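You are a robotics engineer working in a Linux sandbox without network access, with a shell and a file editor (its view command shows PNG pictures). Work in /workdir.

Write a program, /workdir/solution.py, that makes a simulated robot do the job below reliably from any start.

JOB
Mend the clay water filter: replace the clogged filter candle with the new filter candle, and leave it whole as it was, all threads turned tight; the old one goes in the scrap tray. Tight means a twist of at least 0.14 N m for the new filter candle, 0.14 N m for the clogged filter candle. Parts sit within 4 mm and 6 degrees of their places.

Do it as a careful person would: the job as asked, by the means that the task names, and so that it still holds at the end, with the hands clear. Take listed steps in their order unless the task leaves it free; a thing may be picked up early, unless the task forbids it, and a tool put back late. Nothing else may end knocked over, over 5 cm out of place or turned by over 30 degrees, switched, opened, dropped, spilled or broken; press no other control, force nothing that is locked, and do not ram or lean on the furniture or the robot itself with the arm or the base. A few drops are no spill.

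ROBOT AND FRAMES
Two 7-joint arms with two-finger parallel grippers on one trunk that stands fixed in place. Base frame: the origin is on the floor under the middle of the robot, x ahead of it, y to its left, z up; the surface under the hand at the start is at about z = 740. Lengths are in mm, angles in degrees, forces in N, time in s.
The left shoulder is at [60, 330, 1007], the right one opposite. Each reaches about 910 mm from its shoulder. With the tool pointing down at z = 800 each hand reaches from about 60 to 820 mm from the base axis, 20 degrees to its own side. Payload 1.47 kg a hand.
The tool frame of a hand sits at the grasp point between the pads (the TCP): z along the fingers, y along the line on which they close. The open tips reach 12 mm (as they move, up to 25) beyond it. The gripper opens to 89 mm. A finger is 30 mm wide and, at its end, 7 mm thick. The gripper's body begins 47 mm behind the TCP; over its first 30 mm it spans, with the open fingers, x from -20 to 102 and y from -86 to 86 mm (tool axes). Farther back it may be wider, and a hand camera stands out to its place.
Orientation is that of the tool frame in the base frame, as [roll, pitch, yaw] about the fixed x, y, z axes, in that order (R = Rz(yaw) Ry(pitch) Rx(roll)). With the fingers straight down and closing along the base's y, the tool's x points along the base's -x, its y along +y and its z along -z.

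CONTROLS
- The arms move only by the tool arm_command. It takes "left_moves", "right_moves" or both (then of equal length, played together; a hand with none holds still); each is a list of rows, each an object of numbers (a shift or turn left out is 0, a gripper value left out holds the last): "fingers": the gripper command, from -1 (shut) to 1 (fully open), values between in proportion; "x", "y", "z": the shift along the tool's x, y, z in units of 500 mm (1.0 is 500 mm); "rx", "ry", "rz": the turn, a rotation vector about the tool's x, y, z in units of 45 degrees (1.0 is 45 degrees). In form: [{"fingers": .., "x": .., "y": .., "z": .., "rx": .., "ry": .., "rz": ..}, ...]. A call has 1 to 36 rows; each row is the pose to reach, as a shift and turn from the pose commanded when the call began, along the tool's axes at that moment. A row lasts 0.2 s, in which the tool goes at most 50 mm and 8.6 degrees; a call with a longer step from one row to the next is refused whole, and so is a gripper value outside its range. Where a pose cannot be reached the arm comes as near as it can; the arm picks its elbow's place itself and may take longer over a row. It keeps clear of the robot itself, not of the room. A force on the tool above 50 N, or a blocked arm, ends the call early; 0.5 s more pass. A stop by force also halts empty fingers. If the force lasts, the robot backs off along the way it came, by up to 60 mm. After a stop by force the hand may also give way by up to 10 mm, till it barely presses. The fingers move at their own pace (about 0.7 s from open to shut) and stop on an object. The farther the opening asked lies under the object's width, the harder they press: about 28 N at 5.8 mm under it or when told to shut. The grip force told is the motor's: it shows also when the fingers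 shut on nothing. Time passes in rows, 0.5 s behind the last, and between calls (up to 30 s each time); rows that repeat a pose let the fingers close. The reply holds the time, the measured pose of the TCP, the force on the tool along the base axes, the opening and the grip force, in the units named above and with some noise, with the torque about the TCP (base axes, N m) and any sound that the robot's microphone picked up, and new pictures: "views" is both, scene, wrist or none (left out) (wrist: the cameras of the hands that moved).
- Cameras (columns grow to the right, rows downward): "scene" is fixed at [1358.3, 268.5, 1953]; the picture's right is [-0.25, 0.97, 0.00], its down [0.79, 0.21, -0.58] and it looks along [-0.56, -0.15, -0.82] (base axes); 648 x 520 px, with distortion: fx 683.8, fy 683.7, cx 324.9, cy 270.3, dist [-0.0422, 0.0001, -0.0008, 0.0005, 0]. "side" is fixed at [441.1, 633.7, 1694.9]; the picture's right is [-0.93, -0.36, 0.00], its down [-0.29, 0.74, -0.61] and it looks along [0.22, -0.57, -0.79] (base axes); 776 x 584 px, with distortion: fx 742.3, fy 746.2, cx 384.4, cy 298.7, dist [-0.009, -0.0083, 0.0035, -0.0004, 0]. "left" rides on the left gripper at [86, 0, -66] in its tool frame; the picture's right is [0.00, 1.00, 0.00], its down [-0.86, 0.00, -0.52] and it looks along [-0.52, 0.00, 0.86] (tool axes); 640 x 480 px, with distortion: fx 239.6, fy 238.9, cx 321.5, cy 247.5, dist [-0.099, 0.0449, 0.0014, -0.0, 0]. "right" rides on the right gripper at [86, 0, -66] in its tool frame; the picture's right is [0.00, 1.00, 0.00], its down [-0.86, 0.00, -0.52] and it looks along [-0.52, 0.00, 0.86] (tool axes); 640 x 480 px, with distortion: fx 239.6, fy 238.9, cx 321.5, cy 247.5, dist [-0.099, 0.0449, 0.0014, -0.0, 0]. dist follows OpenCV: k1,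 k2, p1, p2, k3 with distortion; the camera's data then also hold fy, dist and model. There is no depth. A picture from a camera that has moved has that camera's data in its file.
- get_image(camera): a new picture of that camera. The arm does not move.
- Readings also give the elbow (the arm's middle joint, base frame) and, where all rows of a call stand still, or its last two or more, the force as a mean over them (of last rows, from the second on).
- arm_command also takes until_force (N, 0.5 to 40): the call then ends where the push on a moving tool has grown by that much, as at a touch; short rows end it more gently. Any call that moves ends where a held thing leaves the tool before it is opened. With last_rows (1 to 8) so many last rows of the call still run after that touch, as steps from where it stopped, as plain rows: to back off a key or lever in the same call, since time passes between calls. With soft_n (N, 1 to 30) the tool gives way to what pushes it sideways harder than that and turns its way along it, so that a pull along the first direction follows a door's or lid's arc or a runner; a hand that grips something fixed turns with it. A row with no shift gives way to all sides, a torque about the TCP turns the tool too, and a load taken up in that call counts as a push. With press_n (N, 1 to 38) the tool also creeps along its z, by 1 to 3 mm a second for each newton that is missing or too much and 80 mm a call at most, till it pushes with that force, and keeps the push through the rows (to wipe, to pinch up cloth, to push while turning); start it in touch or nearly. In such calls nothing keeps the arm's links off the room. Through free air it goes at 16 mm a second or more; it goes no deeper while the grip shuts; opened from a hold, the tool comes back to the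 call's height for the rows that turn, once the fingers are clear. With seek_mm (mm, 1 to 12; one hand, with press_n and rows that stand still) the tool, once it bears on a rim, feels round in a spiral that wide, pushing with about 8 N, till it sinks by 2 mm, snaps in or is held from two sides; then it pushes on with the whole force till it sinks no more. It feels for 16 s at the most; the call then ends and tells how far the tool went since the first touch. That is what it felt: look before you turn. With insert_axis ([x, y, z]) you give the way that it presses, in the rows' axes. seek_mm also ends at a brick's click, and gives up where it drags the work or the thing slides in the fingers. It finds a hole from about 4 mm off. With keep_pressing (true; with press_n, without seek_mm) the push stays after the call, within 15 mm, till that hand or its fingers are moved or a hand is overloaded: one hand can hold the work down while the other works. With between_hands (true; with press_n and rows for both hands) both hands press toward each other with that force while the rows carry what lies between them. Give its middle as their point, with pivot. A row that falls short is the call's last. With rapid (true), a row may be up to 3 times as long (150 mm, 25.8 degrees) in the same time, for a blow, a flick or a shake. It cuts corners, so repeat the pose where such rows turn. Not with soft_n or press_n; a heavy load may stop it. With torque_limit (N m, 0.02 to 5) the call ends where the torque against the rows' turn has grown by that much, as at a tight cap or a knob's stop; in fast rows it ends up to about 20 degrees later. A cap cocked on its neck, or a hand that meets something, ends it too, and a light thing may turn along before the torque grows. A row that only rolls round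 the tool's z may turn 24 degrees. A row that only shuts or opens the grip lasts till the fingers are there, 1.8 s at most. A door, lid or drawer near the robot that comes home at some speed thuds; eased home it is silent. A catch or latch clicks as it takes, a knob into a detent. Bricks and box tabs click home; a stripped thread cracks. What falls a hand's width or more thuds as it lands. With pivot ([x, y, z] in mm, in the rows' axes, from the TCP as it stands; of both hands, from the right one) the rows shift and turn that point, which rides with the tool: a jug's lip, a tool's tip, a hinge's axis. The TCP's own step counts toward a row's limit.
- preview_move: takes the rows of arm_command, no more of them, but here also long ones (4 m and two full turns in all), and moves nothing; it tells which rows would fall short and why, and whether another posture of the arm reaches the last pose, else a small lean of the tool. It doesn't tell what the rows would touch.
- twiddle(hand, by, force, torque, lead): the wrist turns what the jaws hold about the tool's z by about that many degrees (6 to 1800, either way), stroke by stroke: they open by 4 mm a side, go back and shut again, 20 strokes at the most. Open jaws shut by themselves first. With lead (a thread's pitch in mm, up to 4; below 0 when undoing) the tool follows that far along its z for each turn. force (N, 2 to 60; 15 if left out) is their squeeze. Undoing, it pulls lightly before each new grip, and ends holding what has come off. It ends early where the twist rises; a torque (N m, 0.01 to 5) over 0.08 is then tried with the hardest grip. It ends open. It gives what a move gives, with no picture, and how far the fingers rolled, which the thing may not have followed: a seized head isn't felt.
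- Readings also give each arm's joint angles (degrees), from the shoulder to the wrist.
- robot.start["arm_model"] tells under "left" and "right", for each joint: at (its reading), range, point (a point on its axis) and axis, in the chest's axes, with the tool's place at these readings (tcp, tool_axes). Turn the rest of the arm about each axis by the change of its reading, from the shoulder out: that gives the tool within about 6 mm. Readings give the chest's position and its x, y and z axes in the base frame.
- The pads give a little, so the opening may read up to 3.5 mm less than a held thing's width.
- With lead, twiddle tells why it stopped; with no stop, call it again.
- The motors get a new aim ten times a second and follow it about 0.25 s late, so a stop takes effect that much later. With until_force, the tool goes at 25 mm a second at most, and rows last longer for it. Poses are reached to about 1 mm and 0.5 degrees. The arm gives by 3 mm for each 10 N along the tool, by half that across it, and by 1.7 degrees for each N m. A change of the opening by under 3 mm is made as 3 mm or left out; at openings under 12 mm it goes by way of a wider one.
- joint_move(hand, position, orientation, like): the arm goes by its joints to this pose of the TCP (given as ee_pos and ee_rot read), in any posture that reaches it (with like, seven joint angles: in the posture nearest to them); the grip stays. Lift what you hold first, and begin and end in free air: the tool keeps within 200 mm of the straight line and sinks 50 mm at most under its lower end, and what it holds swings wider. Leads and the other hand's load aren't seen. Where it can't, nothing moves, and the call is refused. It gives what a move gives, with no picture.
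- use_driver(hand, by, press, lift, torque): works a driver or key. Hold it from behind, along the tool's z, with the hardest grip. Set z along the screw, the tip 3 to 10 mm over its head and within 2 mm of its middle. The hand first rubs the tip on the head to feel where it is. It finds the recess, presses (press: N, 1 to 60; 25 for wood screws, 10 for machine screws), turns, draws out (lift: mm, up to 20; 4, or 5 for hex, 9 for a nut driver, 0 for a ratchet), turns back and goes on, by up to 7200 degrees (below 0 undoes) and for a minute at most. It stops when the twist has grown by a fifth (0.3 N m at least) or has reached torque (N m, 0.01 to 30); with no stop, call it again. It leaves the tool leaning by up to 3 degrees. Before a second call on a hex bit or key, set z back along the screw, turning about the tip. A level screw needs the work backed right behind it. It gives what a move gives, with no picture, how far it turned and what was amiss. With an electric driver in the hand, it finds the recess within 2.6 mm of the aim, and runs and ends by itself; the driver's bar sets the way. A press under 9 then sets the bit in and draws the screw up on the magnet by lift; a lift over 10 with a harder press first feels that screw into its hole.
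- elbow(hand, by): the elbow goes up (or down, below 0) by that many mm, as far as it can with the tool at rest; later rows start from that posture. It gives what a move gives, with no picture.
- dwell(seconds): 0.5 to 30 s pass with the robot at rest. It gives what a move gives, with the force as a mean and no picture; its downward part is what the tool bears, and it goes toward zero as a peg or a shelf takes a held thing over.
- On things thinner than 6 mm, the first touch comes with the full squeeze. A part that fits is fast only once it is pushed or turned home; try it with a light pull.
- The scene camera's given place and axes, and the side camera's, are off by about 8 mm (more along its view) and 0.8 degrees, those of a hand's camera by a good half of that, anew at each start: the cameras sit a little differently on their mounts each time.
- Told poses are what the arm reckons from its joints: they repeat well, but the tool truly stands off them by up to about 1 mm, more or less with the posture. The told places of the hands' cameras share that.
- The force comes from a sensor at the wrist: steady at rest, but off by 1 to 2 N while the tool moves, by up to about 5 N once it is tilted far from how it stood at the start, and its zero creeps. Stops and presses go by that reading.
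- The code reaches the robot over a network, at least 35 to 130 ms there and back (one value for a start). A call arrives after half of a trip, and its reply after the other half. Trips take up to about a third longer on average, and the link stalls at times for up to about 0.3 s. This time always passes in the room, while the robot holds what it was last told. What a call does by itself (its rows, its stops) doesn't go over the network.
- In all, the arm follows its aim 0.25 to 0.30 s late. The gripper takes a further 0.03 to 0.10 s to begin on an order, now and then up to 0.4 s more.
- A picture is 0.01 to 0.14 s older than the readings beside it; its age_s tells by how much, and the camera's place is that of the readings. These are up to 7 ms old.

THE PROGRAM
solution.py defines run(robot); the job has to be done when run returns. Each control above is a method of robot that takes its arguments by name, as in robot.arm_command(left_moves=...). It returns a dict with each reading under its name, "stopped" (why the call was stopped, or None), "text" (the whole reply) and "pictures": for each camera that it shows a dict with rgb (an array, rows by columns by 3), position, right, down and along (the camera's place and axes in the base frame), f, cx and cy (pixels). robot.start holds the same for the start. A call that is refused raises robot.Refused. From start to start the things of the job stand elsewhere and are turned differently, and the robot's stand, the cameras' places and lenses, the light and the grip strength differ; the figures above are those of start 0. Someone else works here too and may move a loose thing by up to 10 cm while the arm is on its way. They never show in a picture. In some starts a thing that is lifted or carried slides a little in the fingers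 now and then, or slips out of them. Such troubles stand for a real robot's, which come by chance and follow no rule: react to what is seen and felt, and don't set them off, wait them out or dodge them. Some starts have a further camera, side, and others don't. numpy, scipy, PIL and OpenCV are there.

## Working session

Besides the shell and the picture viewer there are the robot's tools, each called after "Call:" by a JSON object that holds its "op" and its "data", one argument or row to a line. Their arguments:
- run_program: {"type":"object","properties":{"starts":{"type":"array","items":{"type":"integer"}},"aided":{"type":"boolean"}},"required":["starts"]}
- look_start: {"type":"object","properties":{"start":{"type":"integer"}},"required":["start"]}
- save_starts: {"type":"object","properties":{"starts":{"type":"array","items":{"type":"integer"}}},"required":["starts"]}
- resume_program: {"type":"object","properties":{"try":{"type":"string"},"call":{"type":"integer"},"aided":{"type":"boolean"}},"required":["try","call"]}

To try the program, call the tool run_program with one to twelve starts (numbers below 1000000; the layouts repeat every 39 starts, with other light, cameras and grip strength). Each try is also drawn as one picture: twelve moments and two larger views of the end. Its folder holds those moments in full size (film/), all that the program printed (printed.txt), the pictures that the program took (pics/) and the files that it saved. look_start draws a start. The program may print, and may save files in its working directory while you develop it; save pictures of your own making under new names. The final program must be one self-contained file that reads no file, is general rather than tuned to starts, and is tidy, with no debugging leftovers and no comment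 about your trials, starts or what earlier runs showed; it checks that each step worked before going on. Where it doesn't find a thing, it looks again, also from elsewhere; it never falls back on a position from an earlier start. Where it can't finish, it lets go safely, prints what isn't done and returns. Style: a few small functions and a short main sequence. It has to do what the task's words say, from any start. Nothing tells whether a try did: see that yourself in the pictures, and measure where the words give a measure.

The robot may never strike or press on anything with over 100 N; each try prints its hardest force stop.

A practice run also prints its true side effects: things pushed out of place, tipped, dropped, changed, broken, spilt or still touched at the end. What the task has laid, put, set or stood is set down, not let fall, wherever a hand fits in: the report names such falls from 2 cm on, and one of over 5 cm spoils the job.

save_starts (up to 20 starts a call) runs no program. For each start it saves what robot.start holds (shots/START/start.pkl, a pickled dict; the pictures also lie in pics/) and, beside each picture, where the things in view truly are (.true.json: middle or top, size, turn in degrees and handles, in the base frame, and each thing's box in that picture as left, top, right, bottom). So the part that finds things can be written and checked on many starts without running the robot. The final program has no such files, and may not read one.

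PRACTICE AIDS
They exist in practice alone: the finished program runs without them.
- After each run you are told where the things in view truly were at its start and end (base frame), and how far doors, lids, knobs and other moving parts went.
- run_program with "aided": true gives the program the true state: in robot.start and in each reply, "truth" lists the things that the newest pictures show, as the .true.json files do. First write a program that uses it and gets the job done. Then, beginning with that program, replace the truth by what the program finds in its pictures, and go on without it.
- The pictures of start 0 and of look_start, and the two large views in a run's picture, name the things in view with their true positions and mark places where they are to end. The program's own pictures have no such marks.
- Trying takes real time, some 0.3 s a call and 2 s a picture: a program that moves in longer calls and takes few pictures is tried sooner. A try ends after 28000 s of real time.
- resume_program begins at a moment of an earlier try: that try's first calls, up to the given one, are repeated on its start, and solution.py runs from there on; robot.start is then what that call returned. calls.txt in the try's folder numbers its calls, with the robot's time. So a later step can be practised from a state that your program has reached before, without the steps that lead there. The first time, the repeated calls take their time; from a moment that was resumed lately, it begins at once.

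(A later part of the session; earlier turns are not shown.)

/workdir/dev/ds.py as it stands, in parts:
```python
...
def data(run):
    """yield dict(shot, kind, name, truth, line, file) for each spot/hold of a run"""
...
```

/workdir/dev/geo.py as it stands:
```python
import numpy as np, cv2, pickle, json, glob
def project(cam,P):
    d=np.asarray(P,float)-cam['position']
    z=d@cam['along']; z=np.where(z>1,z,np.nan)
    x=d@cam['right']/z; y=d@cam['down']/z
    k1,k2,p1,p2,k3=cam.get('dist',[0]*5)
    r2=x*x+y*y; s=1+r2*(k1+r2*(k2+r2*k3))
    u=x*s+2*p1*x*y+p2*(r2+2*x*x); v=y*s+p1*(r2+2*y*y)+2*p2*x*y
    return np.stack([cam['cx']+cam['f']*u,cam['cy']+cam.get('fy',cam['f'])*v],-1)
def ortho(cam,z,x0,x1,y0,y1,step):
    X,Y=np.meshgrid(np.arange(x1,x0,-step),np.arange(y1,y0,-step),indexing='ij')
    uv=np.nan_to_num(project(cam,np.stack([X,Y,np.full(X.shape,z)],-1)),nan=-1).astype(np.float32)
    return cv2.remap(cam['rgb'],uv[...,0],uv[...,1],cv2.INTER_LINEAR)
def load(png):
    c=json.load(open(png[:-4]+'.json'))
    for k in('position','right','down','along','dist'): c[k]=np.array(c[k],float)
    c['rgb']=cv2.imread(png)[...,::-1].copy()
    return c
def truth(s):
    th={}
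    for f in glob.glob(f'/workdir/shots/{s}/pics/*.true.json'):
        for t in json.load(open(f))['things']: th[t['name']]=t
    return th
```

```bash
cd /workdir/dev; cat p3_job.py
```

```text
# ---------------------------------------------------------------- threads

def twist(hand, angle, pace, **options):
    """Roll the hand about its fingers' axis; above 0 screws in. Tells how far it went."""
    before = heading(hand.tool[:3, 0])
    angles = np.linspace(0, angle, int(abs(angle) / pace) + 2)[1:]
    joint = hand.read("joint angles")[6]
    hand.play([(0, 0, 0, 0, 0, a) for a in [*angles, angle]], **options)
    rough = hand.sign * (joint - hand.read("joint angles")[6])
    return rough + wrap(before - heading(hand.tool[:3, 0]) - rough)


def load(hand):
    """The force on the hand, less what its sensor read before it took hold."""
    return hand.read("wrist_force") - hand.free_force


def ease(hand, rise=0.0):
    """Give way to the sideways load, which would drag the jar along, and rise by so much."""
    step = hand.tool[:3, :3].T @ (*np.clip(0.15 * load(hand)[:2], -1.5, 1.5), rise)
    hand.play([(*step, 0, 0, 0)] * 2)


def thread_holds(hand):
    """Pull lightly on the held candle."""
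    ease(hand, max(0.3 * load(hand)[2], 0) + 1)
    for _ in range(4):
        if load(hand)[2] < -4:
            return True
        ease(hand, 1.2)
    return load(hand)[2] < -4


def grip_anew(hand, angle):
    """Open, roll back by the angle, and shut on the candle again."""
    thing, hand.held = hand.held, None
    hand.set_gap(CANDLE_GAP)
    twist(hand, angle, 23)
    hand.free_force = hand.read("wrist_force")
    hand.shut_on(thing)
    ease(hand)


def unscrew(hand):
    for stroke in range(7):
        if not thread_holds(hand):
            return
        if stroke:
            grip_anew(hand, STROKE)
        loosened = 0 if stroke else twist(hand, -40, 5, press_n=8)
        twist(hand, -STROKE - loosened, 20, press_n=3)
    raise Setback("the candle does not come off its thread")


def tighten(hand):
    """Turn the engaged candle in, in small steps once it bears, until it is tight. Tells how far that was."""
    turned, left, snug, bearing = 0.0, 0.0, 0.0, False
    while turned < 1500 and snug < 45:
        if left < 10:
            grip_anew(hand, left - STROKE)
            left = STROKE
        step = twist(hand, 3, 1.6, press_n=10) if bearing else twist(hand, left, 10, press_n=5, torque_limit=0.08)
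        turned, left, snug = turned + step, left - step, snug + step * bearing
        torque = hand.read("moment")[2]
        if bearing and torque >= TIGHT:
            return turned
        bearing = torque > 0.08 or bool(hand.readings["stopped"])
    raise Setback("the candle does not get tight")


# ---------------------------------------------------------------- the job

class Job:
    def __init__(self, robot):
        self.jar = Thing("jar", jar_outline, (104, 104), 104, (0, 136), level_rests([0]))
        self.lid = Thing("lid", lid_outline, (104, 104), 104, (0, 70), level_rests([LID_SEAT, 0]), 35.5)
        self.sieve = Thing("sieve", sieve_outline, (90, 90), 90, (0, 35), level_rests([SIEVE_SEAT, 0]), 23.7)
        self.block = Thing("block", block_outline, (40, 40), 0, (0, BLOCK_TOP), level_rests([0], range(0, 90, 15)))
        self.tray = Thing("tray", tray_outline, (80, 60), 12, (0, 28), level_rests([0], range(0, 180, 15)))
        self.old, self.new = candle("clogged candle", old_candle_outline), candle("new candle", candle_outline)
        self.things = [self.jar, self.lid, self.sieve, self.block, self.tray, self.old, self.new]
        readings = dict(robot.start)
        self.left, self.right = (Hand(robot, side, readings, self.things) for side in ("left", "right"))
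        self.bare = np.zeros(BENCH.shape[:2], bool)

    # -- looking

    def survey(self):
        """Find everything roughly, and map the bare wood of the bench."""
        shots = [self.right.look(), self.left.look()]
        whole = Thing("filter", filter_outline, (104, 104), 104, (0, 198), level_rests([0]))
        for thing, hand in ((whole, self.right), (self.tray, self.left), (self.block, self.right), (self.new, self.right)):
            if not any(thing.spot(shot, hand.shoulder + (520, -150 * hand.sign, 0), (240, 330)) for shot in shots[::-hand.sign]):
                self.look_around(self.use(hand), thing)
        for thing, height in ((self.jar, 0), (self.old, CANDLE_SEAT), (self.sieve, SIEVE_SEAT), (self.lid, LID_SEAT)):
            thing.pose = pose((*whole.middle[:2], TABLE + height))
        for shot in shots:
            colours = np.stack([shot.plan(key, BENCH[:, 0, 0], BENCH[0, :, 1], TABLE) for key in ("r", "b", "light")], -1)
            colours -= np.nanmedian(colours[whole.distance(BENCH) < 220], axis=0)
            self.bare |= (abs(colours) < (0.06, 0.09, 0.6)).all(-1)

    def look_around(self, hand, thing):
        for reach, bearing in ((520, 15), (600, -20), (660, 30), (420, 45)):
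            yaw = -hand.sign * bearing
            hand.travel(pose(hand.shoulder + turn("z", yaw) @ (reach, 0, 40), down(yaw, 25)))
            if thing.spot(hand.look(), hand.tool[:3, 3], (300, 330)):
                return
        raise Setback(f"the {thing.name} is nowhere to be seen")

    def visit(self, hand, thing, viewpoint):
        """Look at the thing from the pose that viewpoint() gives, until it is seen to stay where it was."""
        for _ in range(4):
            before = thing.pose
            hand.travel(hand.clear_above(viewpoint(), hand.gap if hand.held else OPEN), None if hand.held else OPEN)
            if not thing.spot(hand.look()):
                self.look_around(hand, thing)
            elif max(length(apply(thing.pose, (0, 0, z)) - apply(before, (0, 0, z))) for z in thing.heights) < 25:
                return
        raise Setback(f"the {thing.name} does not stay in sight")

    def overlook(self, hand, thing):
        def viewpoint():
            yaw = hand.bearing(thing.middle)
            return pose(thing.middle + turn("z", yaw) @ (-55 * (thing is self.block), 0, 130), down(yaw))

        self.visit(hand, thing, viewpoint)

    # -- choosing

    def use(self, hand):
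        """The hand, once the other one is out of its way."""
        other = self.right if hand is self.left else self.left
        if length(other.tool[:3, 3] - other.shoulder - (290, 0, 50)) > 30:
            other.rest()
        return hand

    def handier(self, *things):
        return self.use(min((self.left, self.right), key=lambda hand: max(
            length((thing.middle - hand.shoulder)[:2]) for thing in things)))

    def free_places(self, hand, thing, radius):
        """Places beside the filter for a disc of this radius, best first, and what speaks against each."""
        bare = 10 * distance_transform_edt(np.pad(median_filter(self.bare, 5), 1))[1:-1, 1:-1] - 5
        room = np.min([bare] + [other.distance(BENCH + (0, 0, 10)) for other in self.things if other is not thing], axis=0)
        tool = pose((0, 0, 130), self.knob_grip(thing)[:3, :3] if thing in (self.lid, self.sieve) else down(0))
        cost = length((BENCH - self.jar.middle - (50, 250 * hand.sign, 0)) * (1, 0.5, 0))
        cost += np.maximum(radius + 28 - room, 0) ** 2 + np.maximum(hand.stretch(tool, BENCH) - REACH + 10, 0) ** 2
        best = np.argsort(cost, axis=None)[:1200]
        return BENCH.reshape(-1, 3)[best], cost.ravel()[best]

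    def choose(self, hand, options, gap):
        """The cheapest of these (cost, tool pose, key) that is clear, and that the arm reaches."""
        rated = [(cost + abs(hand.stretch(tool) - 470) / 20 - min(room, 25), tool, key) for cost, tool, key in options
                 if (room := hand.clearance([tool, tool @ pose((0, 0, -55))], gap)) > 3]
        for _, tool, key in sorted(rated, key=lambda option: option[0])[:12]:
            if hand.reaches(raised(tool, 25)):
                return key
        raise Setback(f"there is no room to put the {hand.held.name} down")

    # -- lid and sieve

    def knob_grip(self, part):
        """A grip on the knob, leaning no more than the reach over the jar asks."""
        yaw = self.left.bearing(self.jar.middle)
        over_jar = self.jar.pose[:3, 3] + (0, 0, part.rests[0][2, 3] + part.heights[1] + 45)
        tilt = next((t for t in range(0, 30, 2) if self.left.stretch(pose(over_jar, down(yaw, t))) < REACH - 15), 30)
        tips = (45 if part is self.lid else 6.5) + 15 * np.sin(np.radians(tilt))
        return part.pose @ pose((0, 0, tips), down(yaw, tilt)) @ pose((0, 0, -tip_reach(part.width)))

    def carry(self, part, goal):
        """Take the lid or the sieve by its knob, and set it down at the goal."""
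        hand = self.left
        self.visit(hand, part, lambda: raised(self.knob_grip(part), 55))
        hand.take(part, self.knob_grip(part), OPEN)
        hand.move(raised(hand.tool, 25), 8)
        self.set_down(hand, goal)
        self.visit(hand, part, lambda: raised(self.knob_grip(part), 55))

    def set_down(self, hand, goal):
        hand.travel(hand.clear_above(raised(goal, 25) @ inverse(hand.in_hand), hand.gap))
        hand.check_hold()
        hand.move(raised(goal, 20) @ inverse(hand.in_hand))
        if hand.touch_down(goal @ inverse(hand.in_hand)) > 12:
            raise Setback(f"the {hand.held.name} met something before it was down")
        hand.release()

    def parking(self, part):
        """Where to set the part down; the lid leaves room for the sieve."""
        places, costs = self.free_places(self.left, part, part.corner)
        if part is self.lid:
            others, further = self.free_places(self.left, self.sieve, self.sieve.corner)
            overlap = np.maximum(part.corner + self.sieve.corner + 28 - length(places[:, None] - others), 0)
            costs = costs + np.min(further + overlap ** 2, axis=1)
        return pose(places[np.argmin(costs)])

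    def take_off(self, part):
        self.use(self.left)
        self.carry(part, self.parking(part))
        if part.pose[2, 3] > TABLE + 20:
            raise Setback(f"the {part.name} is not on the bench")

    def put_back(self, part):
        self.overlook(self.use(self.left), self.jar)
        seat = pose(self.jar.pose[:3, 3]) @ part.rests[0]
        self.carry(part, seat)
        error = offset(seat, part.pose)
        if length(error[:3]) > 3 or length(error[3:5]) > 3:
            raise Setback(f"the {part.name} does not sit in its place")

    # -- candles

    def top_grip(self, hand, thing):
        """A grip from above, with the wrist at the start of an unscrewing stroke if the candle is in the jar."""
        swing = -STROKE / 2 if self.jar.distance(thing.middle) < 0 else 0
        spin = hand.bearing(thing.middle) + swing - heading(thing.pose[:3, 0])
        return thing.pose @ pose((0, 0, 72), down(spin))

    def side_grip(self, hand, thing):
        """The best grip on a lying candle. With the camera toward the candle's top, it can be stood up."""
        axis = thing.pose[:3, 2]
        frame = pose(thing.pose[:3, 3], turn("zy", heading(axis), -np.degrees(np.arcsin(axis[2]))))
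        best, best_score = None, -np.inf
        for flip, along, pitch, roll, short in product((0, 180), (58, 50, 35), (20, 10, 0, -15), (0, 15, -15, 30, -30), (5, 10, 15)):
            if flip or (along > 40 and pitch >= 0):
                grip = frame @ pose((along, 0, 0), turn("x", roll) @ down(flip, -pitch)) @ pose((0, 0, -short))
                room = min(hand.clearance([grip, grip @ pose((0, 0, -35))], gap, thing) for gap in (thing.width, CANDLE_GAP))
                score = 6 * min(room, 4) - flip / 12 - abs(pitch - 20 * (not flip)) / 5 - abs(roll) / 10 - short / 3 + along / 20
                if room > 0.5 and score > best_score and hand.stretch(raised(grip, 30)) < REACH:
                    best, best_score = grip, score
        if best is None:
            raise Setback(f"there is no room to grip the {thing.name}")
        return best

    def pick_candle(self, hand, thing):
        """Take a candle as it is: a standing one from above, unscrewing it if need be, a lying one across."""
        def standing():
            return thing.pose[2, 2] > 0.8

        def grip():
            return self.top_grip(hand, thing) if standing() else self.side_grip(hand, thing)

        self.visit(hand, thing, lambda: raised(grip(), 60))
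        hand.take(thing, grip(), CANDLE_GAP)
        if standing() and self.jar.distance(thing.middle) < 0:
            unscrew(hand)
        hand.move(raised(hand.tool, 25), 8)

    def lay_candle(self, hand, place, direction):
        """Lay the held candle down at the place, roughly along the direction, as level as the hand can get it."""
        def goal(yaw, slope):
            angle = slope if slant(hand) < 60 else 180 - slope
            lift = 27 * np.cos(np.radians(slope)) + 37 * np.sin(np.radians(slope))
            return holding(hand, yaw, angle, 37, place + (0, 0, lift))

        def across(yaw):
            return max(abs(wrap(2 * (yaw - direction))) / 2 - 40, 0)

        key = self.choose(hand, [(2 * slope + across(yaw), goal(yaw, slope), (yaw, slope))
                                 for yaw in range(0, 360, 15) for slope in (0, 10, 15, 20, 25, 30)], CANDLE_GAP)
        hand.travel(hand.clear_above(raised(goal(*key), 25), hand.gap))
        hand.check_hold()
        hand.move(raised(goal(*key), 15))
        if hand.touch_down(goal(*key)) > 10:
            raise Setback(f"the {hand.held.name} met something before it was down")
        hand.release(CANDLE_GAP)

    def lay_aside(self, hand):
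        place = self.free_places(hand, hand.held, 60)[0][0]
        self.lay_candle(hand, place, heading(place - self.jar.middle) + 90)

    def stand_in_block(self, hand):
        def goal(yaw):
            return holding(hand, yaw, 90, -12, apply(self.block.pose, (0, 0, BLOCK_TOP - 12)))

        self.overlook(hand, self.block)
        hand.check_hold()
        yaw = self.choose(hand, [(0, goal(yaw), yaw) for yaw in range(0, 360, 10)], OPEN)
        hand.travel(raised(goal(yaw), 30))
        hand.check_hold()
        for hop in hops(2.2):
            hand.move(raised(hop @ goal(yaw), 16))
            if hand.touch_down(hop @ goal(yaw)) < 6:
                return hand.release()
            hand.move(raised(hand.tool, 4))
        raise Setback("the candle's stud does not find the hole in the block")

    def screw_in(self, hand):
        def goal():
            stud = self.jar.pose[:3, 3] + (0, 0, CANDLE_SEAT + THREAD - 12)
            return holding(hand, hand.bearing(stud) + STROKE / 2, 90, -12, stud)

        self.overlook(hand, self.jar)
        hand.check_hold()
        hand.travel(hand.clear_above(goal(), hand.gap))
        if hand.move(raised(goal(), 20), 10, until_force=6):
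            raise Setback("something is in the way in the jar")
        hand.check_hold()
        for hop in hops(3.5)[:7]:
            hand.move(raised(hop @ goal(), 8))
            hand.free_force = hand.read("wrist_force") + (0, 0, 1.7)
            hand.touch_down(hop @ goal())
            turned = twist(hand, STROKE, 15, press_n=5, torque_limit=0.15)
            if thread_holds(hand):
                return turned + tighten(hand)
            hand.move(raised(hand.tool, 5))
            twist(hand, -turned, 23)
        raise Setback("the candle's thread does not catch")

    def scrap_old(self):
        hand = self.handier(self.old)
        self.pick_candle(hand, self.old)
        self.overlook(hand, self.tray)
        self.lay_candle(hand, apply(self.tray.pose, (0, 0, 4)), heading(self.tray.pose[:3, 0]))
        self.overlook(hand, self.old)
        if self.tray.distance(self.old.middle - (0, 0, 12)) > 0:
            raise Setback("the clogged candle is not in the tray")

    def fit_new(self):
        for _ in range(5):
            hand = self.handier(self.new, self.jar) if self.new.pose[2, 2] > 0.8 else self.handier(self.new, self.block)
            self.overlook(hand, self.new)
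            self.block.spot(hand.look())
            self.pick_candle(hand, self.new)
            if abs(slant(hand) - 90) < 30:
                break
            self.stand_in_block(hand) if slant(hand) < 60 else self.lay_aside(hand)
        else:
            raise Setback("the new candle does not stay upright")
        turned = self.screw_in(hand)
        hand.release(CANDLE_GAP)
        if turned < 720:
            raise Setback("the new candle binds before it is home")

    def let_go(self):
        """Put down what the hands hold, open them, and lift them clear."""
        for hand in (self.left, self.right):
            if hand.held in (self.lid, self.sieve):
                self.set_down(hand, self.parking(hand.held))
            elif hand.held:
                self.lay_aside(hand)
            hand.set_gap(max(hand.gap, CANDLE_GAP))


def slant(hand):
    """The held candle's angle in the hand: 90 along the fingers, 0 across them with its top toward the camera."""
    return (heading(hand.in_hand[[0, 2], 2] * (1, -1)) + 90) % 360 - 90


def holding(hand, yaw, angle, along, place):
    """The tool pose that raises the held candle's axis to this angle, with a point along it at the place."""
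    axes = down(yaw, angle - slant(hand))
    return pose(place - axes @ apply(hand.in_hand, (0, 0, along)), axes)


def hops(step):
    """Small shifts to feel round with: none, then two rings."""
    return [pose(point) for point in ((0, 0, 0), *arc(step, 0, count=6)[1:], *arc(2 * step, 0, count=12)[1:])]


def attempt(job, step, *arguments):
    """Do a step, beginning it anew after a setback. Tells whether it was done."""
    for _ in range(4):
        try:
            step(*arguments)
            return True
        except Setback as setback:
            print(f"Setback: {setback}.")
        with suppress(Setback):
            job.let_go()
    return False


def run(robot):
    job = Job(robot)
    steps = [("find the things", job.survey),
             ("take off the lid", job.take_off, job.lid),
             ("take out the sieve", job.take_off, job.sieve),
             ("scrap the clogged candle", job.scrap_old),
             ("screw in the new candle", job.fit_new),
             ("put back the sieve", job.put_back, job.sieve),
             ("put back the lid", job.put_back, job.lid)]
    while steps and attempt(job, *steps[0][1:]):
        steps.pop(0)
    for hand in (job.left, job.right):
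        attempt(job, hand.rest)
    print("Not done: " + ", ".join(step[0] for step in steps) + "." if steps else "The filter is mended.")
```

```bash
cd /workdir/dev; cat tail.py; cat x3.py; cat x2.py; cat ds.py; ls ../runs | tail -50
```

```text
# ================================================================ development logging
import os, time, traceback
_LOG = open("log.txt", "w")
_S = {"truth": {}, "n": 0}
_NAMES = {"jar": "upper filter jar", "filter": "upper filter jar", "lid": "clay lid", "sieve": "filter sieve", "block": "candle block", "tray": "scrap tray",
          "clogged candle": "clogged filter candle", "new candle": "new filter candle"}
_f = lambda v: "[" + " ".join(f"{x:.1f}" for x in np.ravel(v)) + "]"
def _log(*a): print(*a, file=_LOG, flush=True)
def _truth(thing):
    t = _S["truth"].get(_NAMES[thing.name])
    return f"T{t['centre']} y{t['yaw']} t{t['tilt']}" if t else ""
_CAP, _MAXSET = 620, 4
class _Stop(Exception): pass
class _Proxy:
    def __init__(s, robot): s._r = robot; s.start = robot.start; s.Refused = robot.Refused
    def __getattr__(s, name):
        def call(**kw):
            _S["n"] += 1
            if _S.get("t", 0) > _CAP or _S.get("setbacks", 0) > _MAXSET: raise _Stop()
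            try: r = getattr(s._r, name)(**kw)
            except s.Refused as e: _log("REFUSED", name, e); raise
            tr = r.get("truth"); _S["t"] = r.get("time_s", _S.get("t", 0))
            if tr is not None and name == "get_image": _S["truth"] = {t["name"]: t for t in (tr["things"] if isinstance(tr, dict) else tr)}
            k = "left" if "left_moves" in kw or kw.get("camera") == "left" else "right"
            if name == "preview_move": _log(f"#{_S['n']} preview", r["text"][:150].replace("\n", " ")); return r
            if name == "get_image": _log(f"#{_S['n']} image {k}", "" if k + "_ee_pos" in r else "no readings"); return r
            opt = {a: b for a, b in kw.items() if not a.endswith("_moves")}
            extra = [l[:140] for l in r["text"].split("\n") if not l.startswith(("left_", "right_", "time_s", "chest")) and "joints allow" not in l and "so far" not in l and l != r["stopped"]]
            _log(f"#{_S['n']} [{r['time_s']:.0f}] {k[0]} n{len(kw.get(k + '_moves', []))} {opt or ''} p{_f(r[k + '_ee_pos'])} r{_f(r[k + '_ee_rot'])} F{_f(r[k + '_wrist_force'])} Mz{r[k + '_moment'][2]} g{r[k + '_finger_gap']}"
                 f" q7 {r[k + '_joint angles'][6]:.0f} q{np.round(r[k + '_joint angles'][:6]).astype(int).tolist()}", (r["stopped"] or "")[:110], extra or "")
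            return r
        return call
_fit = fit
def fit(*a, **k):
    r = _fit(*a, **k); _S.setdefault("shares", []).append(round(float(r[1]), 2)); return r
_spot = Thing.spot
def _spot2(self, *a, **k):
    _S["shares"] = []; ok = _spot(self, *a, **k)
    _log("   spot", self.name, ok, _S["shares"], "" if self.pose is None else f"{_f(self.middle)} ax{np.round(self.pose[:3, 2], 3).tolist()} yaw {heading(self.pose[:3, 0]):.1f}", _truth(self)); return ok
Thing.spot = _spot2
_hold = Hand.check_hold
def _hold2(self, *a, **k):
    _S["shares"] = []; b = self.in_hand; r = _hold(self, *a, **k)
    _log("   hold", self.held.name, _S["shares"], "change", _f(offset(np.eye(4), self.in_hand @ inverse(b))), _f(self.held.middle), f"tilt {np.degrees(np.arccos(self.held.pose[2, 2])):.1f}", _truth(self.held)); return r
Hand.check_hold = _hold2
def _wrap(cls, name):
    f = getattr(cls, name) if cls else globals()[name]
    def g(*a, **k):
        _log(">", name, *[x.name for x in a if isinstance(x, Thing)])
        try: r = f(*a, **k)
        except Setback as e:
            if not getattr(e, "seen", 0): e.seen = 1; _S["setbacks"] = _S.get("setbacks", 0) + 1; _log("! SETBACK", name, e)
            raise
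        if isinstance(r, (float, bool, np.bool_, tuple, int)): _log("<", name, r)
        return r
    setattr(cls, name, g) if cls else globals().__setitem__(name, g)
for _n in "survey look_around take_off put_back scrap_old fit_new pick_candle lay_candle stand_in_block screw_in let_go choose".split(): _wrap(Job, _n)
for _n in "take touch_down".split(): _wrap(Hand, _n)
for _n in "unscrew tighten thread_holds".split(): _wrap(None, _n)
_init = Hand.__init__
def _init2(self, *a):
    _init(self, *a); _log("MOUNT", self.side[0], *np.round(self.mount.ravel(), 5), *np.round(self.tool.ravel(), 5))
Hand.__init__ = _init2
_run = run
def run(robot):
    try: _run(_Proxy(robot))
    except _Stop: _log("CAPPED"); print("CAPPED")
    except Exception: _log(traceback.format_exc()); print(traceback.format_exc()[-900:])


def run(robot):
    job = Job(_Proxy(robot)); job.survey(); h = job.use(job.left); ev = []; n = 0; _S["setbacks"] = -99
    attempt(job, job.take_off, job.lid); attempt(job, job.take_off, job.sieve)
    homes = {p: pose(p.pose[:3, 3] * (1, 1, 0) + (0, 0, TABLE)) for p in (job.lid, job.sieve)}
    while _S["t"] < 300:
        part = job.sieve if n % 3 == 2 else job.lid
        n += 1; phase = "take"
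        try:
            job.visit(h, part, lambda: raised(job.knob_grip(part), 55))
            h.take(part, job.knob_grip(part), OPEN); T = h.tool; z0 = T[2, 3] - part.middle[2]
            u = pose((-25 * np.sign(T[0, 3] - homes[part][0, 3] + 10), 0, 0))
            for phase, goal, pace in (("lift", raised(T, 25), 8), ("still1", None, 0), ("fastup", u @ raised(T, 65), 40), ("still2", None, 0), ("down", u @ raised(T, 22), 30)):
                h.play([np.zeros(6)] * 12) if goal is None else h.move(goal, pace)
                h.look(); z = h.tool[2, 3] - _S["truth"][_NAMES[part.name]]["centre"][2]
                if z - z0 > 3: ev.append(f"{n}{part.name[0]}:{phase}:slide{z - z0:.0f}"); z0 = z
            phase = "set"; h.move(u @ raised(T, -5), 5, until_force=3.5); h.release()
        except Setback as e:
            ev.append(f"{n}{part.name[0]}:{phase}:{'OUT' if 'slipped' in str(e) else e}"); h.held = None; h.set_gap(OPEN)
    print(n, ev)


def run(robot):
    H, D = {429.7: (6, 118), 348.5: (6, 140), 372.3: (6, 165), 376.6: (6, 190), 359.1: (25, 118), 360.9: (25, 140), 352.5: (25, 165), 410.4: (25, 190), 379.4: (47, 118), 340.0: (47, 140), 360.2: (47, 165), 389.4: (47, 190)}[round(robot.start["left_ee_pos"][0], 1)]
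    job = Job(_Proxy(robot)); job.survey(); h = job.use(job.left); part = job.lid
    job.visit(h, part, lambda: raised(job.knob_grip(part), 55))
    h.take(part, job.knob_grip(part), OPEN); T = h.tool; c = part.middle
    u = job.parking(part)[:3, 3] - c; u[2] = 0; u /= length(u)
    top = max(H + 8, 33)
    at = lambda d: pose(u * d + (0, 0, top if d < 112 else H + 8)) @ T
    h.move(at(0), 8); h.move(at(100), 30); h.move(at(106), 30); h.held = None
    ds = np.arange(D, 106, -12)[::-1].tolist() + [D + 12, D + 24]
    rows = h.rows([offset(h.tool, at(d)) for d in ds]); rows["left_moves"][-3]["fingers"] = 1
    h.readings.update(h.robot.arm_command(**rows)); h.move(raised(h.tool, 100)); h.look()
    t = _S["truth"].get("clay lid"); print("H,D", H, D, "offset", t and round(length((t["centre"] - c)[:2])), t and (t["centre"][2], t["tilt"]))
from sol import *
from geo import load
import glob,pickle,re,sys,os
np.set_printoptions(precision=2,suppress=True,linewidth=170)
def data(run):
    """yield dict(shot, kind, name, truth, line, file) for each spot/hold of a run"""
    L=open(run+'/log.txt').read().split('\n')
    pics=sorted(f for f in glob.glob(run+'/pics/*.png') if not f.split('/')[-1].startswith('000'))
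    pics.sort(key=lambda f:int(f.split('/')[-1].split('_')[0]))
    mounts={};last={}
    for l in L:
        m=re.match(r'MOUNT (\w) (.*)',l)
        if m:
            v=np.array(m[2].split(),float); mounts[m[1]]=v[:16].reshape(4,4); last[m[1]]=v[16:].reshape(4,4),88.7
    if not mounts:
        s=int(run.split('start')[-1]); d=pickle.load(open(f'/workdir/shots/{s}/start.pkl','rb'))
        for side in('left','right'):
            T=pose(d[side+'_ee_pos'],turn('zyx',*d[side+'_ee_rot'][::-1])); mounts[side[0]]=camera_mount(d['pictures'][side],T); last[side[0]]=T,88.7
    k=0;cur=None
    for l in L:
        m=re.match(r'#\d+ \[\d+\] (\w) .*?p\[(.*?)\] r\[(.*?)\].* g([\d.]+)',l)
        if m:
            p=np.array(m[2].split(),float); r=np.array(m[3].split(),float); last[m[1]]=pose(p,turn('zyx',*r[::-1])),float(m[4])
        m=re.match(r'#(\d+) image (\w)',l)
        if m:
            cur=(pics[k],m[2],*last[m[2]],int(m[1])) if k<len(pics) else None; k+=1
        m=re.match(r'\s+(spot|hold) (.*?) (True|False|\[)',l)
        if m and cur:
            t=re.search(r'T\[(.*?)\] y(\S+) t(\S+)',l)
            f,side,T,g,n=cur
            yield dict(file=f,n=n,kind=m[1],name=m[2],line=l,tool=T,gap=g,shot=(lambda f=f,T=T,side=side,g=g:Shot(load(f),T@mounts[side],T,g)),
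                       truth=np.array(t[1].split(','),float) if t else None,yaw=float(t[2]) if t else None,tilt=float(t[3]) if t else None)
def draw(shot,outline,frame,img=None,col=(0,255,0),z=2,marks=True):
    import cv2
    if img is None: img=cv2.resize(shot.picture['rgb'][...,::-1],None,fx=z,fy=z,interpolation=cv2.INTER_CUBIC)
    for chain,inner,ch in outline(apply(inverse(frame),shot.camera[:3,3])):
        P=apply(frame,chain); px=(shot.pixels(P)+0.5)*z-0.5
        for p,s in zip(px,shot.shows(P)): cv2.circle(img,tuple(np.round(p).astype(int)),1,col if s else (0,0,255),-1)
    return img
003_start0
004_start0
005_start0
006_start0
007_start0
008_start0
008_start1
008_start2
008_start5
009_start0
009_start1
009_start2
009_start3
010_start1
010_start10
010_start11
010_start12
010_start13
010_start14
010_start4
010_start5
010_start6
010_start7
010_start8
010_start9
011_start0
011_start1
011_start10
011_start11
011_start2
011_start3
011_start4
011_start5
011_start6
011_start7
011_start8
011_start9
012_start0
012_start1
012_start10
012_start11
012_start5
012_start7
012_start8
012_start9
```

```bash
cd /workdir/runs; for s in 7 11; do echo == $s; grep -n -B22 -A22 -m1 SETBACK 012_start$s/log.txt | cut -c1-220; done
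```

```text
== 7
7-   spot tray True [1.0, 1.0, 1.0, 0.44] [466.5 269.2 754.0] ax[0.0, -0.0, 1.0] yaw 89.9 T[465.0, 270.0, 754.0] y-90.0 t0
8-   spot block True [0.89, 0.39, 0.32, 0.39] [470.0 -138.7 749.0] ax[-0.0, 0.0, 1.0] yaw 0.5 T[470.0, -140.0, 749.0] y-90.0 t0
9-   spot new candle True [0.98, 0.65, 0.65, 0.33, 0.35] [461.8 -257.7 766.1] ax[0.223, 0.975, -0.025] yaw -102.9 T[461.0, -258.0, 766.0] y79.0 t91
10-#3 [7] r n22  p[353.9 -292.8 1146.7] r[-179.8 0.0 28.7] F[0.3 -0.3 -0.2] Mz0.01 g88.8 q7 -21 q[9, -32, -1, 117, 0, 96]  
11-#4 [9] r n8  p[350.9 -330.2 1057.4] r[179.9 0.1 0.0] F[0.2 -0.2 -0.4] Mz0.0 g88.8 q7 0 q[0, -37, 0, 135, 0, 82]  
12-> take_off lid
13-#5 [14] l n22  p[576.5 49.9 1095.5] r[-180.0 0.1 -28.6] F[0.0 0.3 0.2] Mz0.0 g88.8 q7 -11 q[54, 31, -43, 61, 20, 95]  
14-#6 [16] l n4  p[577.3 49.7 991.6] r[-180.0 0.1 -28.6] F[0.4 0.2 0.0] Mz0.0 g88.8 q7 -12 q[61, 29, -44, 82, 20, 77]  
15-#7 image left no readings
16-   spot lid True [0.96] [578.4 52.2 902.2] ax[-0.001, 0.002, 1.0] yaw 0.0 T[580.0, 50.0, 903.0] y-90.0 t0
17-> take lid
18-#8 [17] l n4  p[578.0 52.6 970.6] r[-180.0 0.1 -28.1] F[-0.3 0.0 0.3] Mz0.0 g88.8 q7 -12 q[61, 29, -43, 85, 20, 74]  
19-#9 [20] l n7 {'until_force': 6} p[578.6 51.7 936.1] r[179.6 -0.3 -28.6] F[0.1 0.1 -0.1] Mz-0.01 g88.8 q7 -14 q[61, 30, -42, 90, 22, 68]  
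20-#10 [21] l n1  p[578.5 51.7 936.2] r[179.7 -0.3 -28.6] F[-0.4 0.0 0.6] Mz0.13 g35.1 q7 -14 q[61, 30, -42, 90, 21, 68]  
21-#11 [22] l n5  p[578.5 52.0 960.6] r[179.7 -0.3 -28.6] F[0.2 -0.1 -4.5] Mz-0.01 g35.1 q7 -13 q[60, 29, -42, 87, 20, 72]  
22-#12 [26] l n17  p[630.4 480.4 835.0] r[-179.6 -0.3 -28.2] F[0.1 0.1 -4.3] Mz0.0 g35.1 q7 -63 q[21, 40, -44, 96, 32, 57]  
23-#13 image left no readings
24-   hold lid [0.1, 0.07, 0.07, 0.05] change [0.0 -0.0 0.0 -0.0 0.0 0.0] [630.3 480.7 801.0] tilt 0.5 T[632.0, 477.0, 791.0] y-91.0 t7
25-#14 [28] l n2  p[630.4 479.5 829.6] r[180.0 0.2 -28.7] F[0.1 0.2 -3.3] Mz0.03 g35.1 q7 -63 q[20, 40, -44, 96, 32, 58]  
26-> touch_down
27-#15 [29] l n14 {'until_force': 3.5} p[630.9 479.5 829.4] r[-179.9 0.2 -28.8] F[0.4 0.1 -2.9] Mz-0.02 g35.1 q7 -63 q[20, 40, -44, 96, 32, 57] stopped in row 2 (left hand): the force on the tool changed by as much as wa
28-< touch_down 20.402545781346817
29:! SETBACK take_off the lid met something before it was down
30-> let_go
31-#16 [30] l n4  p[629.6 479.5 833.6] r[179.5 -0.1 -28.2] F[0.1 -0.2 -4.4] Mz0.01 g35.1 q7 -63 q[20, 40, -44, 95, 32, 58]  
32-#17 image left no readings
33-   hold lid [0.34, 0.07, 0.07, 0.05] change [0.0 -0.0 0.0 -0.0 0.0 0.0] [629.2 479.4 799.6] tilt 0.5 T[630.0, 476.0, 789.0] y-91.0 t7
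34-#18 [31] l n2  p[630.6 479.9 829.3] r[-179.7 0.0 -28.2] F[0.5 0.3 -4.2] Mz0.0 g35.1 q7 -62 q[20, 40, -44, 96, 32, 57]  
35-> touch_down
36-#19 [32] l n14 {'until_force': 3.5} p[630.1 479.4 828.8] r[-179.7 0.0 -28.2] F[0.1 0.2 -4.0] Mz0.01 g35.1 q7 -62 q[20, 40, -44, 96, 32, 57] stopped in row 3 (left hand): the force on the tool changed by as much as was
37-< touch_down 19.802545781346794
38-! SETBACK let_go the lid met something before it was down
39-> take_off lid
40-#20 [34] l n5  p[630.5 480.1 883.4] r[-179.9 0.2 -28.7] F[-0.1 0.3 -4.5] Mz0.0 g35.1 q7 -60 q[21, 36, -45, 93, 27, 63]  
41-#21 image left no readings
42-   spot lid False [0.0, 0.0, 0.0, 0.03, 0.03] [630.1 480.4 849.4] ax[0.002, -0.003, 1.0] yaw -0.3 T[631.0, 477.0, 839.0] y-91.0 t7
43-> look_around lid
44-#22 [38] l n15  p[562.3 195.4 1047.4] r[179.9 -25.2 -14.8] F[0.2 0.1 -4.0] Mz-0.01 g35.1 q7 8 q[51, -12, -34, 123, -11, 42]  
45-#23 image left no readings
46-   spot lid False [0.0, 0.13, 0.27, 0.13, 0.07] [576.0 191.7 1016.5] ax[-0.411, 0.11, 0.905] yaw 16.1 T[581.0, 187.0, 1008.0] y-82.0 t25
47-#24 [42] l n12  p[623.7 536.0 1046.9] r[-180.0 -24.9 20.1] F[0.5 0.1 -3.8] Mz0.0 g35.1 q7 -8 q[32, 9, -55, 106, 12, 44]  
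48-#25 image left no readings
49-   spot lid False [0.0, 0.1, 0.1, 0.07, 0.17] [636.8 540.8 1015.9] ax[-0.395, -0.145, 0.907] yaw 50.9 T[644.0, 540.0, 1007.0] y-47.0 t25
50-#26 [46] l n17  p[631.1 -0.9 1046.3] r[-179.8 -25.1 -30.1] F[-0.3 -0.4 -4.5] Mz0.03 g35.1 q7 -8 q[56, 20, -31, 91, 14, 48]  
51-#27 image left no readings
== 11
29-< touch_down -0.3849768272533538
30-#17 [33] l n1  p[699.9 520.0 810.8] r[179.7 -0.2 -28.8] F[0.0 -0.3 0.4] Mz0.0 g88.4 q7 -65 q[11, 60, -48, 68, 44, 70]  
31-#18 [34] l n3  p[699.8 520.4 865.6] r[179.7 -0.2 -28.8] F[0.0 -0.3 0.0] Mz0.0 g88.4 q7 -64 q[10, 56, -49, 66, 40, 75]  
32-#19 [36] l n4  p[700.4 520.7 863.2] r[-180.0 0.2 -28.8] F[0.1 -0.4 0.1] Mz0.0 g88.4 q7 -63 q[10, 56, -49, 65, 40, 75]  
33-#20 image left no readings
34-   spot lid True [1.0] [700.6 520.7 773.9] ax[-0.002, 0.004, 1.0] yaw -0.1 T[702.0, 520.0, 775.0] y-90.0 t0
35-> take_off sieve
36-#21 [40] l n18  p[577.4 46.8 948.4] r[-180.0 0.2 -28.8] F[0.1 0.1 0.2] Mz0.0 g88.4 q7 -19 q[70, 36, -56, 87, 31, 74]  
37-#22 image left no readings
38-   spot sieve True [1.0] [581.1 49.9 877.7] ax[-0.005, 0.002, 1.0] yaw 0.0 T[580.0, 50.0, 878.0] y-90.0 t0
39-> take sieve
40-#23 [42] l n4  p[580.9 50.7 926.3] r[-179.9 -0.3 -28.3] F[-0.2 0.0 -0.1] Mz0.0 g88.4 q7 -20 q[71, 38, -57, 89, 33, 71]  
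41-#24 [44] l n7 {'until_force': 6} p[580.4 49.2 891.0] r[-179.9 -0.4 -28.8] F[0.2 -0.1 0.3] Mz0.0 g88.4 q7 -21 q[70, 40, -55, 92, 34, 66]  
42-#25 [46] l n1  p[580.4 49.2 891.2] r[-179.9 -0.4 -28.8] F[-0.1 -0.1 0.7] Mz0.02 g23.1 q7 -21 q[70, 40, -55, 92, 34, 66]  
43-#26 [47] l n5  p[580.4 49.6 915.7] r[-179.9 -0.4 -28.8] F[0.5 -0.5 -0.1] Mz0.02 g22.8 q7 -20 q[70, 38, -55, 90, 33, 69]  
44-#27 [50] l n13  p[649.3 309.6 794.7] r[179.8 -0.2 -28.8] F[0.1 -0.1 -0.6] Mz0.0 g22.8 q7 -52 q[41, 47, -49, 96, 42, 57]  
45-#28 image left no readings
46-   hold sieve [0.12, 0.24, 0.05, 0.14] change [0.0 -0.0 0.0 0.0 -0.0 0.0] [649.5 309.4 781.2] tilt 0.3 T[649.0, 309.0, 758.0] y-92.0 t0
47-#29 [52] l n2  p[651.4 309.9 794.8] r[179.9 0.1 -28.8] F[-1.3 -0.7 4.3] Mz-0.01 g22.8 q7 -52 q[41, 48, -49, 95, 42, 57]  
48-> touch_down
49-#30 [53] l n15 {'until_force': 3.5} p[651.4 309.9 794.9] r[-180.0 0.2 -28.8] F[-0.4 -0.3 0.2] Mz-0.01 g22.8 q7 -52 q[41, 48, -49, 95, 41, 57] stopped in row 3 (left hand): the force on the tool changed by as much as w
50-< touch_down 23.922097273340114
51:! SETBACK take_off the sieve met something before it was down
52-> let_go
53-#31 [54] l n4  p[648.9 309.6 795.8] r[180.0 0.2 -28.3] F[0.2 -0.1 -0.6] Mz0.0 g22.8 q7 -51 q[41, 47, -49, 96, 41, 57]  
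54-#32 image left no readings
55-   hold sieve [0.12, 0.23, 0.09, 0.19] change [0.0 -0.0 0.0 0.0 -0.0 0.0] [649.0 309.5 782.3] tilt 0.2 T[648.0, 310.0, 759.0] y-92.0 t0
56-#33 [56] l n2  p[650.3 310.1 794.8] r[179.9 -0.3 -28.7] F[-1.7 -1.3 6.6] Mz0.03 g22.8 q7 -52 q[41, 47, -49, 96, 42, 57]  
57-> touch_down
58-#34 [57] l n15 {'until_force': 3.5} p[649.7 310.7 794.7] r[179.8 -0.2 -28.7] F[0.4 0.1 -0.2] Mz0.0 g22.8 q7 -52 q[40, 47, -49, 96, 41, 56] stopped in row 3 (left hand): the force on the tool changed by as much as was 
59-< touch_down 23.722097273340182
60-! SETBACK let_go the sieve met something before it was down
61-> take_off sieve
62-#35 [58] l n5  p[649.8 310.3 849.5] r[179.8 -0.2 -28.8] F[0.2 -0.2 -0.9] Mz-0.01 g22.8 q7 -49 q[42, 42, -51, 94, 37, 62]  
63-#36 image left no readings
64-   spot sieve False [0.0, 0.13, 0.12, 0.0, 0.09] [650.0 310.1 836.0] ax[-0.001, 0.005, 1.0] yaw -0.1 T[649.0, 310.0, 812.0] y-92.0 t0
65-> look_around sieve
66-#37 [62] l n11  p[562.0 194.2 1046.2] r[-179.9 -24.8 -15.1] F[0.8 0.0 -0.4] Mz-0.01 g22.8 q7 17 q[76, -18, -56, 122, -24, 45]  
67-#38 image left no readings
68-   spot sieve False [0.0, 0.15, 0.11, 0.33, 0.28, 0.18] [567.6 192.7 1034.0] ax[-0.405, 0.108, 0.908] yaw 16.0 T[576.0, 191.0, 1012.0] y-81.0 t24
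69-#39 [66] l n12  p[623.1 536.5 1046.8] r[179.9 -25.1 20.1] F[0.8 -0.1 -0.6] Mz0.02 g22.8 q7 16 q[92, -17, -106, 106, -24, 46]  
70-#40 image left no readings
71-   spot sieve False [0.0, 0.23, 0.2, 0.09, 0.17] [628.6 538.5 1034.7] ax[-0.399, -0.144, 0.906] yaw 51.2 T[637.0, 541.0, 1013.0] y-46.0 t25
72-#41 [71] l n17  p[631.5 -0.6 1046.5] r[-179.8 -25.0 -29.8] F[0.8 0.0 -0.6] Mz-0.03 g22.8 q7 22 q[161, -31, -116, 89, -38, 54]  
73-#42 image left no readings
```

```bash
cd /workdir/dev; cat > t15.py <<'E'
from ds import *
import cv2
out=[]
for run,n in (('012_start7',13),('012_start11',28),('012_start11',36),('012_start7',21)):
    for d in data('../runs/'+run):
        if d['n']==n:
            out.append(d['shot']().picture['rgb'][...,::-1]); break
cv2.imwrite('z.png',np.vstack([np.hstack(out[:2]),np.hstack(out[2:])]))
E
python3 t15.py; grep -h "hold " ../runs/010_start8/log.txt ../runs/009*/log.txt | cut -c1-200 | head -40; grep -h "slide" ../runs/012*/printed.txt
```

```text
   hold lid [1.0, 1.0, 1.0, 1.0] change [0.3 0.0 0.3 0.0 -0.1 0.0] [600.6 369.7 798.9] tilt 0.1 T[602.0, 369.0, 800.0] y-90.0 t0
   hold sieve [0.67, 0.49, 0.26, 0.33] change [0.1 0.0 0.6 0.1 -0.5 0.0] [660.1 160.1 782.2] tilt 0.6 T[660.0, 160.0, 784.0] y-90.0 t1
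   hold clogged candle [0.89, 0.58, 0.23, 0.91] change [-2.2 -0.2 -2.4 0.0 -0.4 -0.0] [464.0 167.4 825.9] tilt 69.4 T[463.0, 167.0, 826.0] y-61.0 t69
   hold new candle [0.74, 0.2, 0.65, 0.63] change [-0.3 -0.1 0.2 -0.0 -0.3 -0.0] [397.1 -256.9 866.7] tilt 70.4 T[397.0, -258.0, 866.0] y-167.0 t70
   hold new candle [0.57, 0.43, 0.3, 0.51] change [1.0 -0.1 -1.6 -0.0 1.9 -0.0] [471.1 -238.6 826.8] tilt 1.9 T[470.0, -238.0, 825.0] y-69.0 t0
   hold new candle [0.93, 0.78, 0.96, 0.91] change [-0.6 0.0 0.0 -0.1 0.5 0.0] [587.1 -45.6 943.6] tilt 0.7 T[587.0, -46.0, 943.0] y-54.0 t0
   hold new candle [0.93, 0.93, 0.96, 0.93] change [-0.1 -0.1 3.3 0.0 -0.1 0.0] [580.5 -50.6 834.0] tilt 0.3 T[580.0, -50.0, 834.0] y96.0 t1
   hold sieve [1.0, 0.57, 0.44, 0.45] change [0.2 0.2 -0.2 0.0 -0.4 -0.0] [578.7 -50.5 912.2] tilt 0.6 T[579.0, -50.0, 914.0] y-90.0 t1
   hold lid [0.14, 0.19, 0.05, 0.1] change [0.0 0.0 0.0 -0.0 -0.0 0.0] [578.6 -49.5 940.6] tilt 0.0 T[580.0, -50.0, 919.0] y-90.0 t0
   hold lid [0.1, 0.14, 0.0, 0.05] change [0.0 0.0 0.0 -0.0 -0.0 0.0] [597.8 370.7 800.6] tilt 0.2 T[599.0, 370.0, 779.0] y-89.0 t0
   hold lid [0.47, 0.55, 0.14, 0.42] change [-1.3 0.0 1.0 -0.1 0.6 0.0] [577.9 -48.4 941.5] tilt 0.8 T[580.0, -50.0, 939.0] y-87.0 t1
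   hold lid [0.61, 0.57, 0.26, 0.66] change [-3.8 0.1 0.6 -0.1 2.0 -0.0] [748.5 431.4 798.7] tilt 2.3 T[751.0, 429.0, 795.0] y-90.0 t1
   hold sieve [0.82, 0.26, 0.36, 0.36] change [-0.0 -0.0 -0.7 0.1 0.6 0.0] [710.1 209.6 783.1] tilt 0.7 T[710.0, 210.0, 783.0] y-90.0 t0
   hold clogged candle [0.28, 0.27, 0.36, 0.33] change [0.0 0.0 0.0 0.0 -0.0 0.0] [514.2 170.5 826.0] tilt 69.8 T[512.0, 169.0, 826.0] y-65.0 t68
   hold new candle [0.67, 0.65, 0.54, 0.65] change [-1.6 -0.0 0.0 -0.0 -1.5 -0.0] [446.2 -253.7 867.7] tilt 71.7 T[449.0, -253.0, 868.0] y-168.0 t70
   hold new candle [0.46, 0.43, 0.3, 0.28] change [0.1 0.0 -0.3 -0.0 0.0 -0.0] [519.8 -239.6 825.6] tilt 0.3 T[520.0, -239.0, 829.0] y-79.0 t2
   hold new candle [0.89, 0.64, 0.86, 0.87] change [0.6 0.0 -1.9 -0.0 0.2 0.0] [634.2 -47.8 944.2] tilt 0.1 T[634.0, -48.0, 946.0] y-64.0 t1
   hold new candle [0.84, 0.84, 0.86, 0.84] change [-0.1 -0.1 0.1 -0.0 -0.1 -0.0] [630.6 -49.5 837.5] tilt 0.4 T[630.0, -49.0, 839.0] y86.0 t1
   hold new candle [0.69, 0.47, 0.36, 0.61] change [-0.1 -0.3 -0.7 0.1 -1.3 -0.0] [653.1 -10.5 947.2] tilt 1.3 T[654.0, -10.0, 949.0] y-95.0 t1
   hold new candle [0.8, 0.52, 0.83, 0.82] change [0.9 -0.3 -0.2 0.2 -0.7 0.0] [647.7 -13.2 837.7] tilt 1.2 T[647.0, -14.0, 840.0] y55.0 t0
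   hold new candle [0.36, 0.44, 0.4, 0.28] change [0.0 0.0 0.0 -0.0 0.0 0.0] [644.0 7.0 946.3] tilt 1.6 T[644.0, 8.0, 944.0] y-122.0 t1
   hold new candle [0.44, 0.42, 0.36, 0.28] change [0.0 0.0 0.0 -0.0 0.0 0.0] [655.5 14.0 838.0] tilt 1.2 T[655.0, 12.0, 836.0] y28.0 t2
   hold lid [0.97, 0.97, 1.0, 0.95] change [0.4 -0.0 -0.1 0.0 0.1 0.0] [670.0 400.2 800.3] tilt 0.0 T[672.0, 399.0, 801.0] y-90.0 t0
   hold sieve [0.68, 0.44, 0.26, 0.25] change [0.5 0.0 0.9 0.1 -0.5 0.0] [700.0 190.0 782.4] tilt 0.5 T[700.0, 190.0, 784.0] y-90.0 t0
   hold clogged candle [0.49, 0.23, 0.41, 0.48] change [-0.8 -0.2 0.0 0.1 -0.3 -0.0] [514.8 169.2 822.8] tilt 74.7 T[513.0, 168.0, 825.0] y-55.0 t73
   hold new candle [0.63, 0.3, 0.52, 0.41] change [-0.7 0.1 0.3 -0.0 -1.3 0.0] [445.6 -255.7 865.7] tilt 71.3 T[449.0, -255.0, 866.0] y-143.0 t70
   hold new candle [0.43, 0.41, 0.46, 0.43] change [0.0 0.0 0.0 0.0 0.0 -0.0] [519.4 -239.1 824.8] tilt 0.4 T[520.0, -239.0, 828.0] y-70.0 t2
   hold new candle [0.86, 0.68, 0.82, 0.86] change [0.3 0.0 -1.6 -0.0 0.7 0.0] [638.9 -43.5 945.2] tilt 0.7 T[639.0, -43.0, 947.0] y-55.0 t1
   hold new candle [0.91, 0.86, 0.86, 0.91] change [-0.0 -0.1 0.0 0.0 -0.2 -0.0] [629.8 -49.6 837.4] tilt 0.0 T[629.0, -50.0, 839.0] y95.0 t0
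   hold sieve [0.91, 0.55, 0.26, 0.45] change [0.5 -0.0 -0.2 0.1 -0.2 0.0] [639.8 -19.2 913.5] tilt 0.1 T[640.0, -19.0, 915.0] y-90.0 t0
   hold lid [0.6, 0.23, 0.62, 0.6] change [1.0 -0.0 0.1 0.1 -0.7 0.0] [638.6 -19.3 942.3] tilt 0.7 T[640.0, -20.0, 943.0] y-90.0 t0
   hold lid [0.98, 0.98, 0.98, 1.0] change [-0.2 -0.3 0.4 0.3 0.2 0.0] [751.1 461.0 801.1] tilt 0.5 T[752.0, 460.0, 801.0] y-90.0 t1
   hold sieve [0.72, 0.48, 0.33, 0.38] change [-0.3 0.0 0.7 0.1 -0.0 0.0] [537.2 380.2 781.3] tilt 0.2 T[537.0, 380.0, 783.0] y-89.0 t0
   hold clogged candle [0.67, 0.69, 0.43, 0.64] change [-1.1 0.3 1.9 -0.1 -0.7 0.0] [517.0 171.4 823.5] tilt 74.5 T[517.0, 169.0, 825.0] y-51.0 t75
   hold clogged candle [0.82, 0.53, 0.83, 0.8] change [0.9 0.3 0.1 -0.1 -1.0 -0.0] [660.4 -569.2 802.0] tilt 69.1 T[659.0, -570.0, 804.0] y-86.0 t70
   hold clogged candle [0.76, 0.76, 0.54, 0.76] change [-2.4 -0.1 1.9 0.0 0.3 0.0] [516.5 171.4 823.2] tilt 74.8 T[515.0, 169.0, 825.0] y-116.0 t75
   hold new candle [0.66, 0.12, 0.58, 0.39] change [-1.2 -0.1 0.8 0.0 -0.4 -0.0] [657.0 -570.7 790.7] tilt 89.7 T[658.0, -571.0, 792.0] y75.0 t90
   hold new candle [0.57, 0.59, 0.46, 0.37] change [-0.8 0.1 0.5 -0.0 -2.0 -0.0] [449.3 -253.8 866.8] tilt 71.7 T[452.0, -253.0, 867.0] y-124.0 t71
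   hold new candle [0.5, 0.46, 0.33, 0.24] change [0.2 -0.0 -0.4 -0.0 -0.7 -0.0] [519.8 -241.2 824.8] tilt 0.6 T[520.0, -240.0, 827.0] y-62.0 t1
   hold new candle [0.84, 0.6, 0.86, 0.8] change [-0.1 0.1 -1.1 -0.0 1.1 0.0] [632.0 -49.1 942.0] tilt 1.0 T[632.0, -49.0, 944.0] y-48.0 t2
11 ['8l:fastup:slide3', '10l:fastup:OUT']
12 ['3s:lift:slide25']
8 ['3s:lift:slide23']
4 ['1l:take:the lid is nowhere to be seen', '4l:fastup:slide4']
12 ['1l:lift:slide18', '11l:down:slide6']
```

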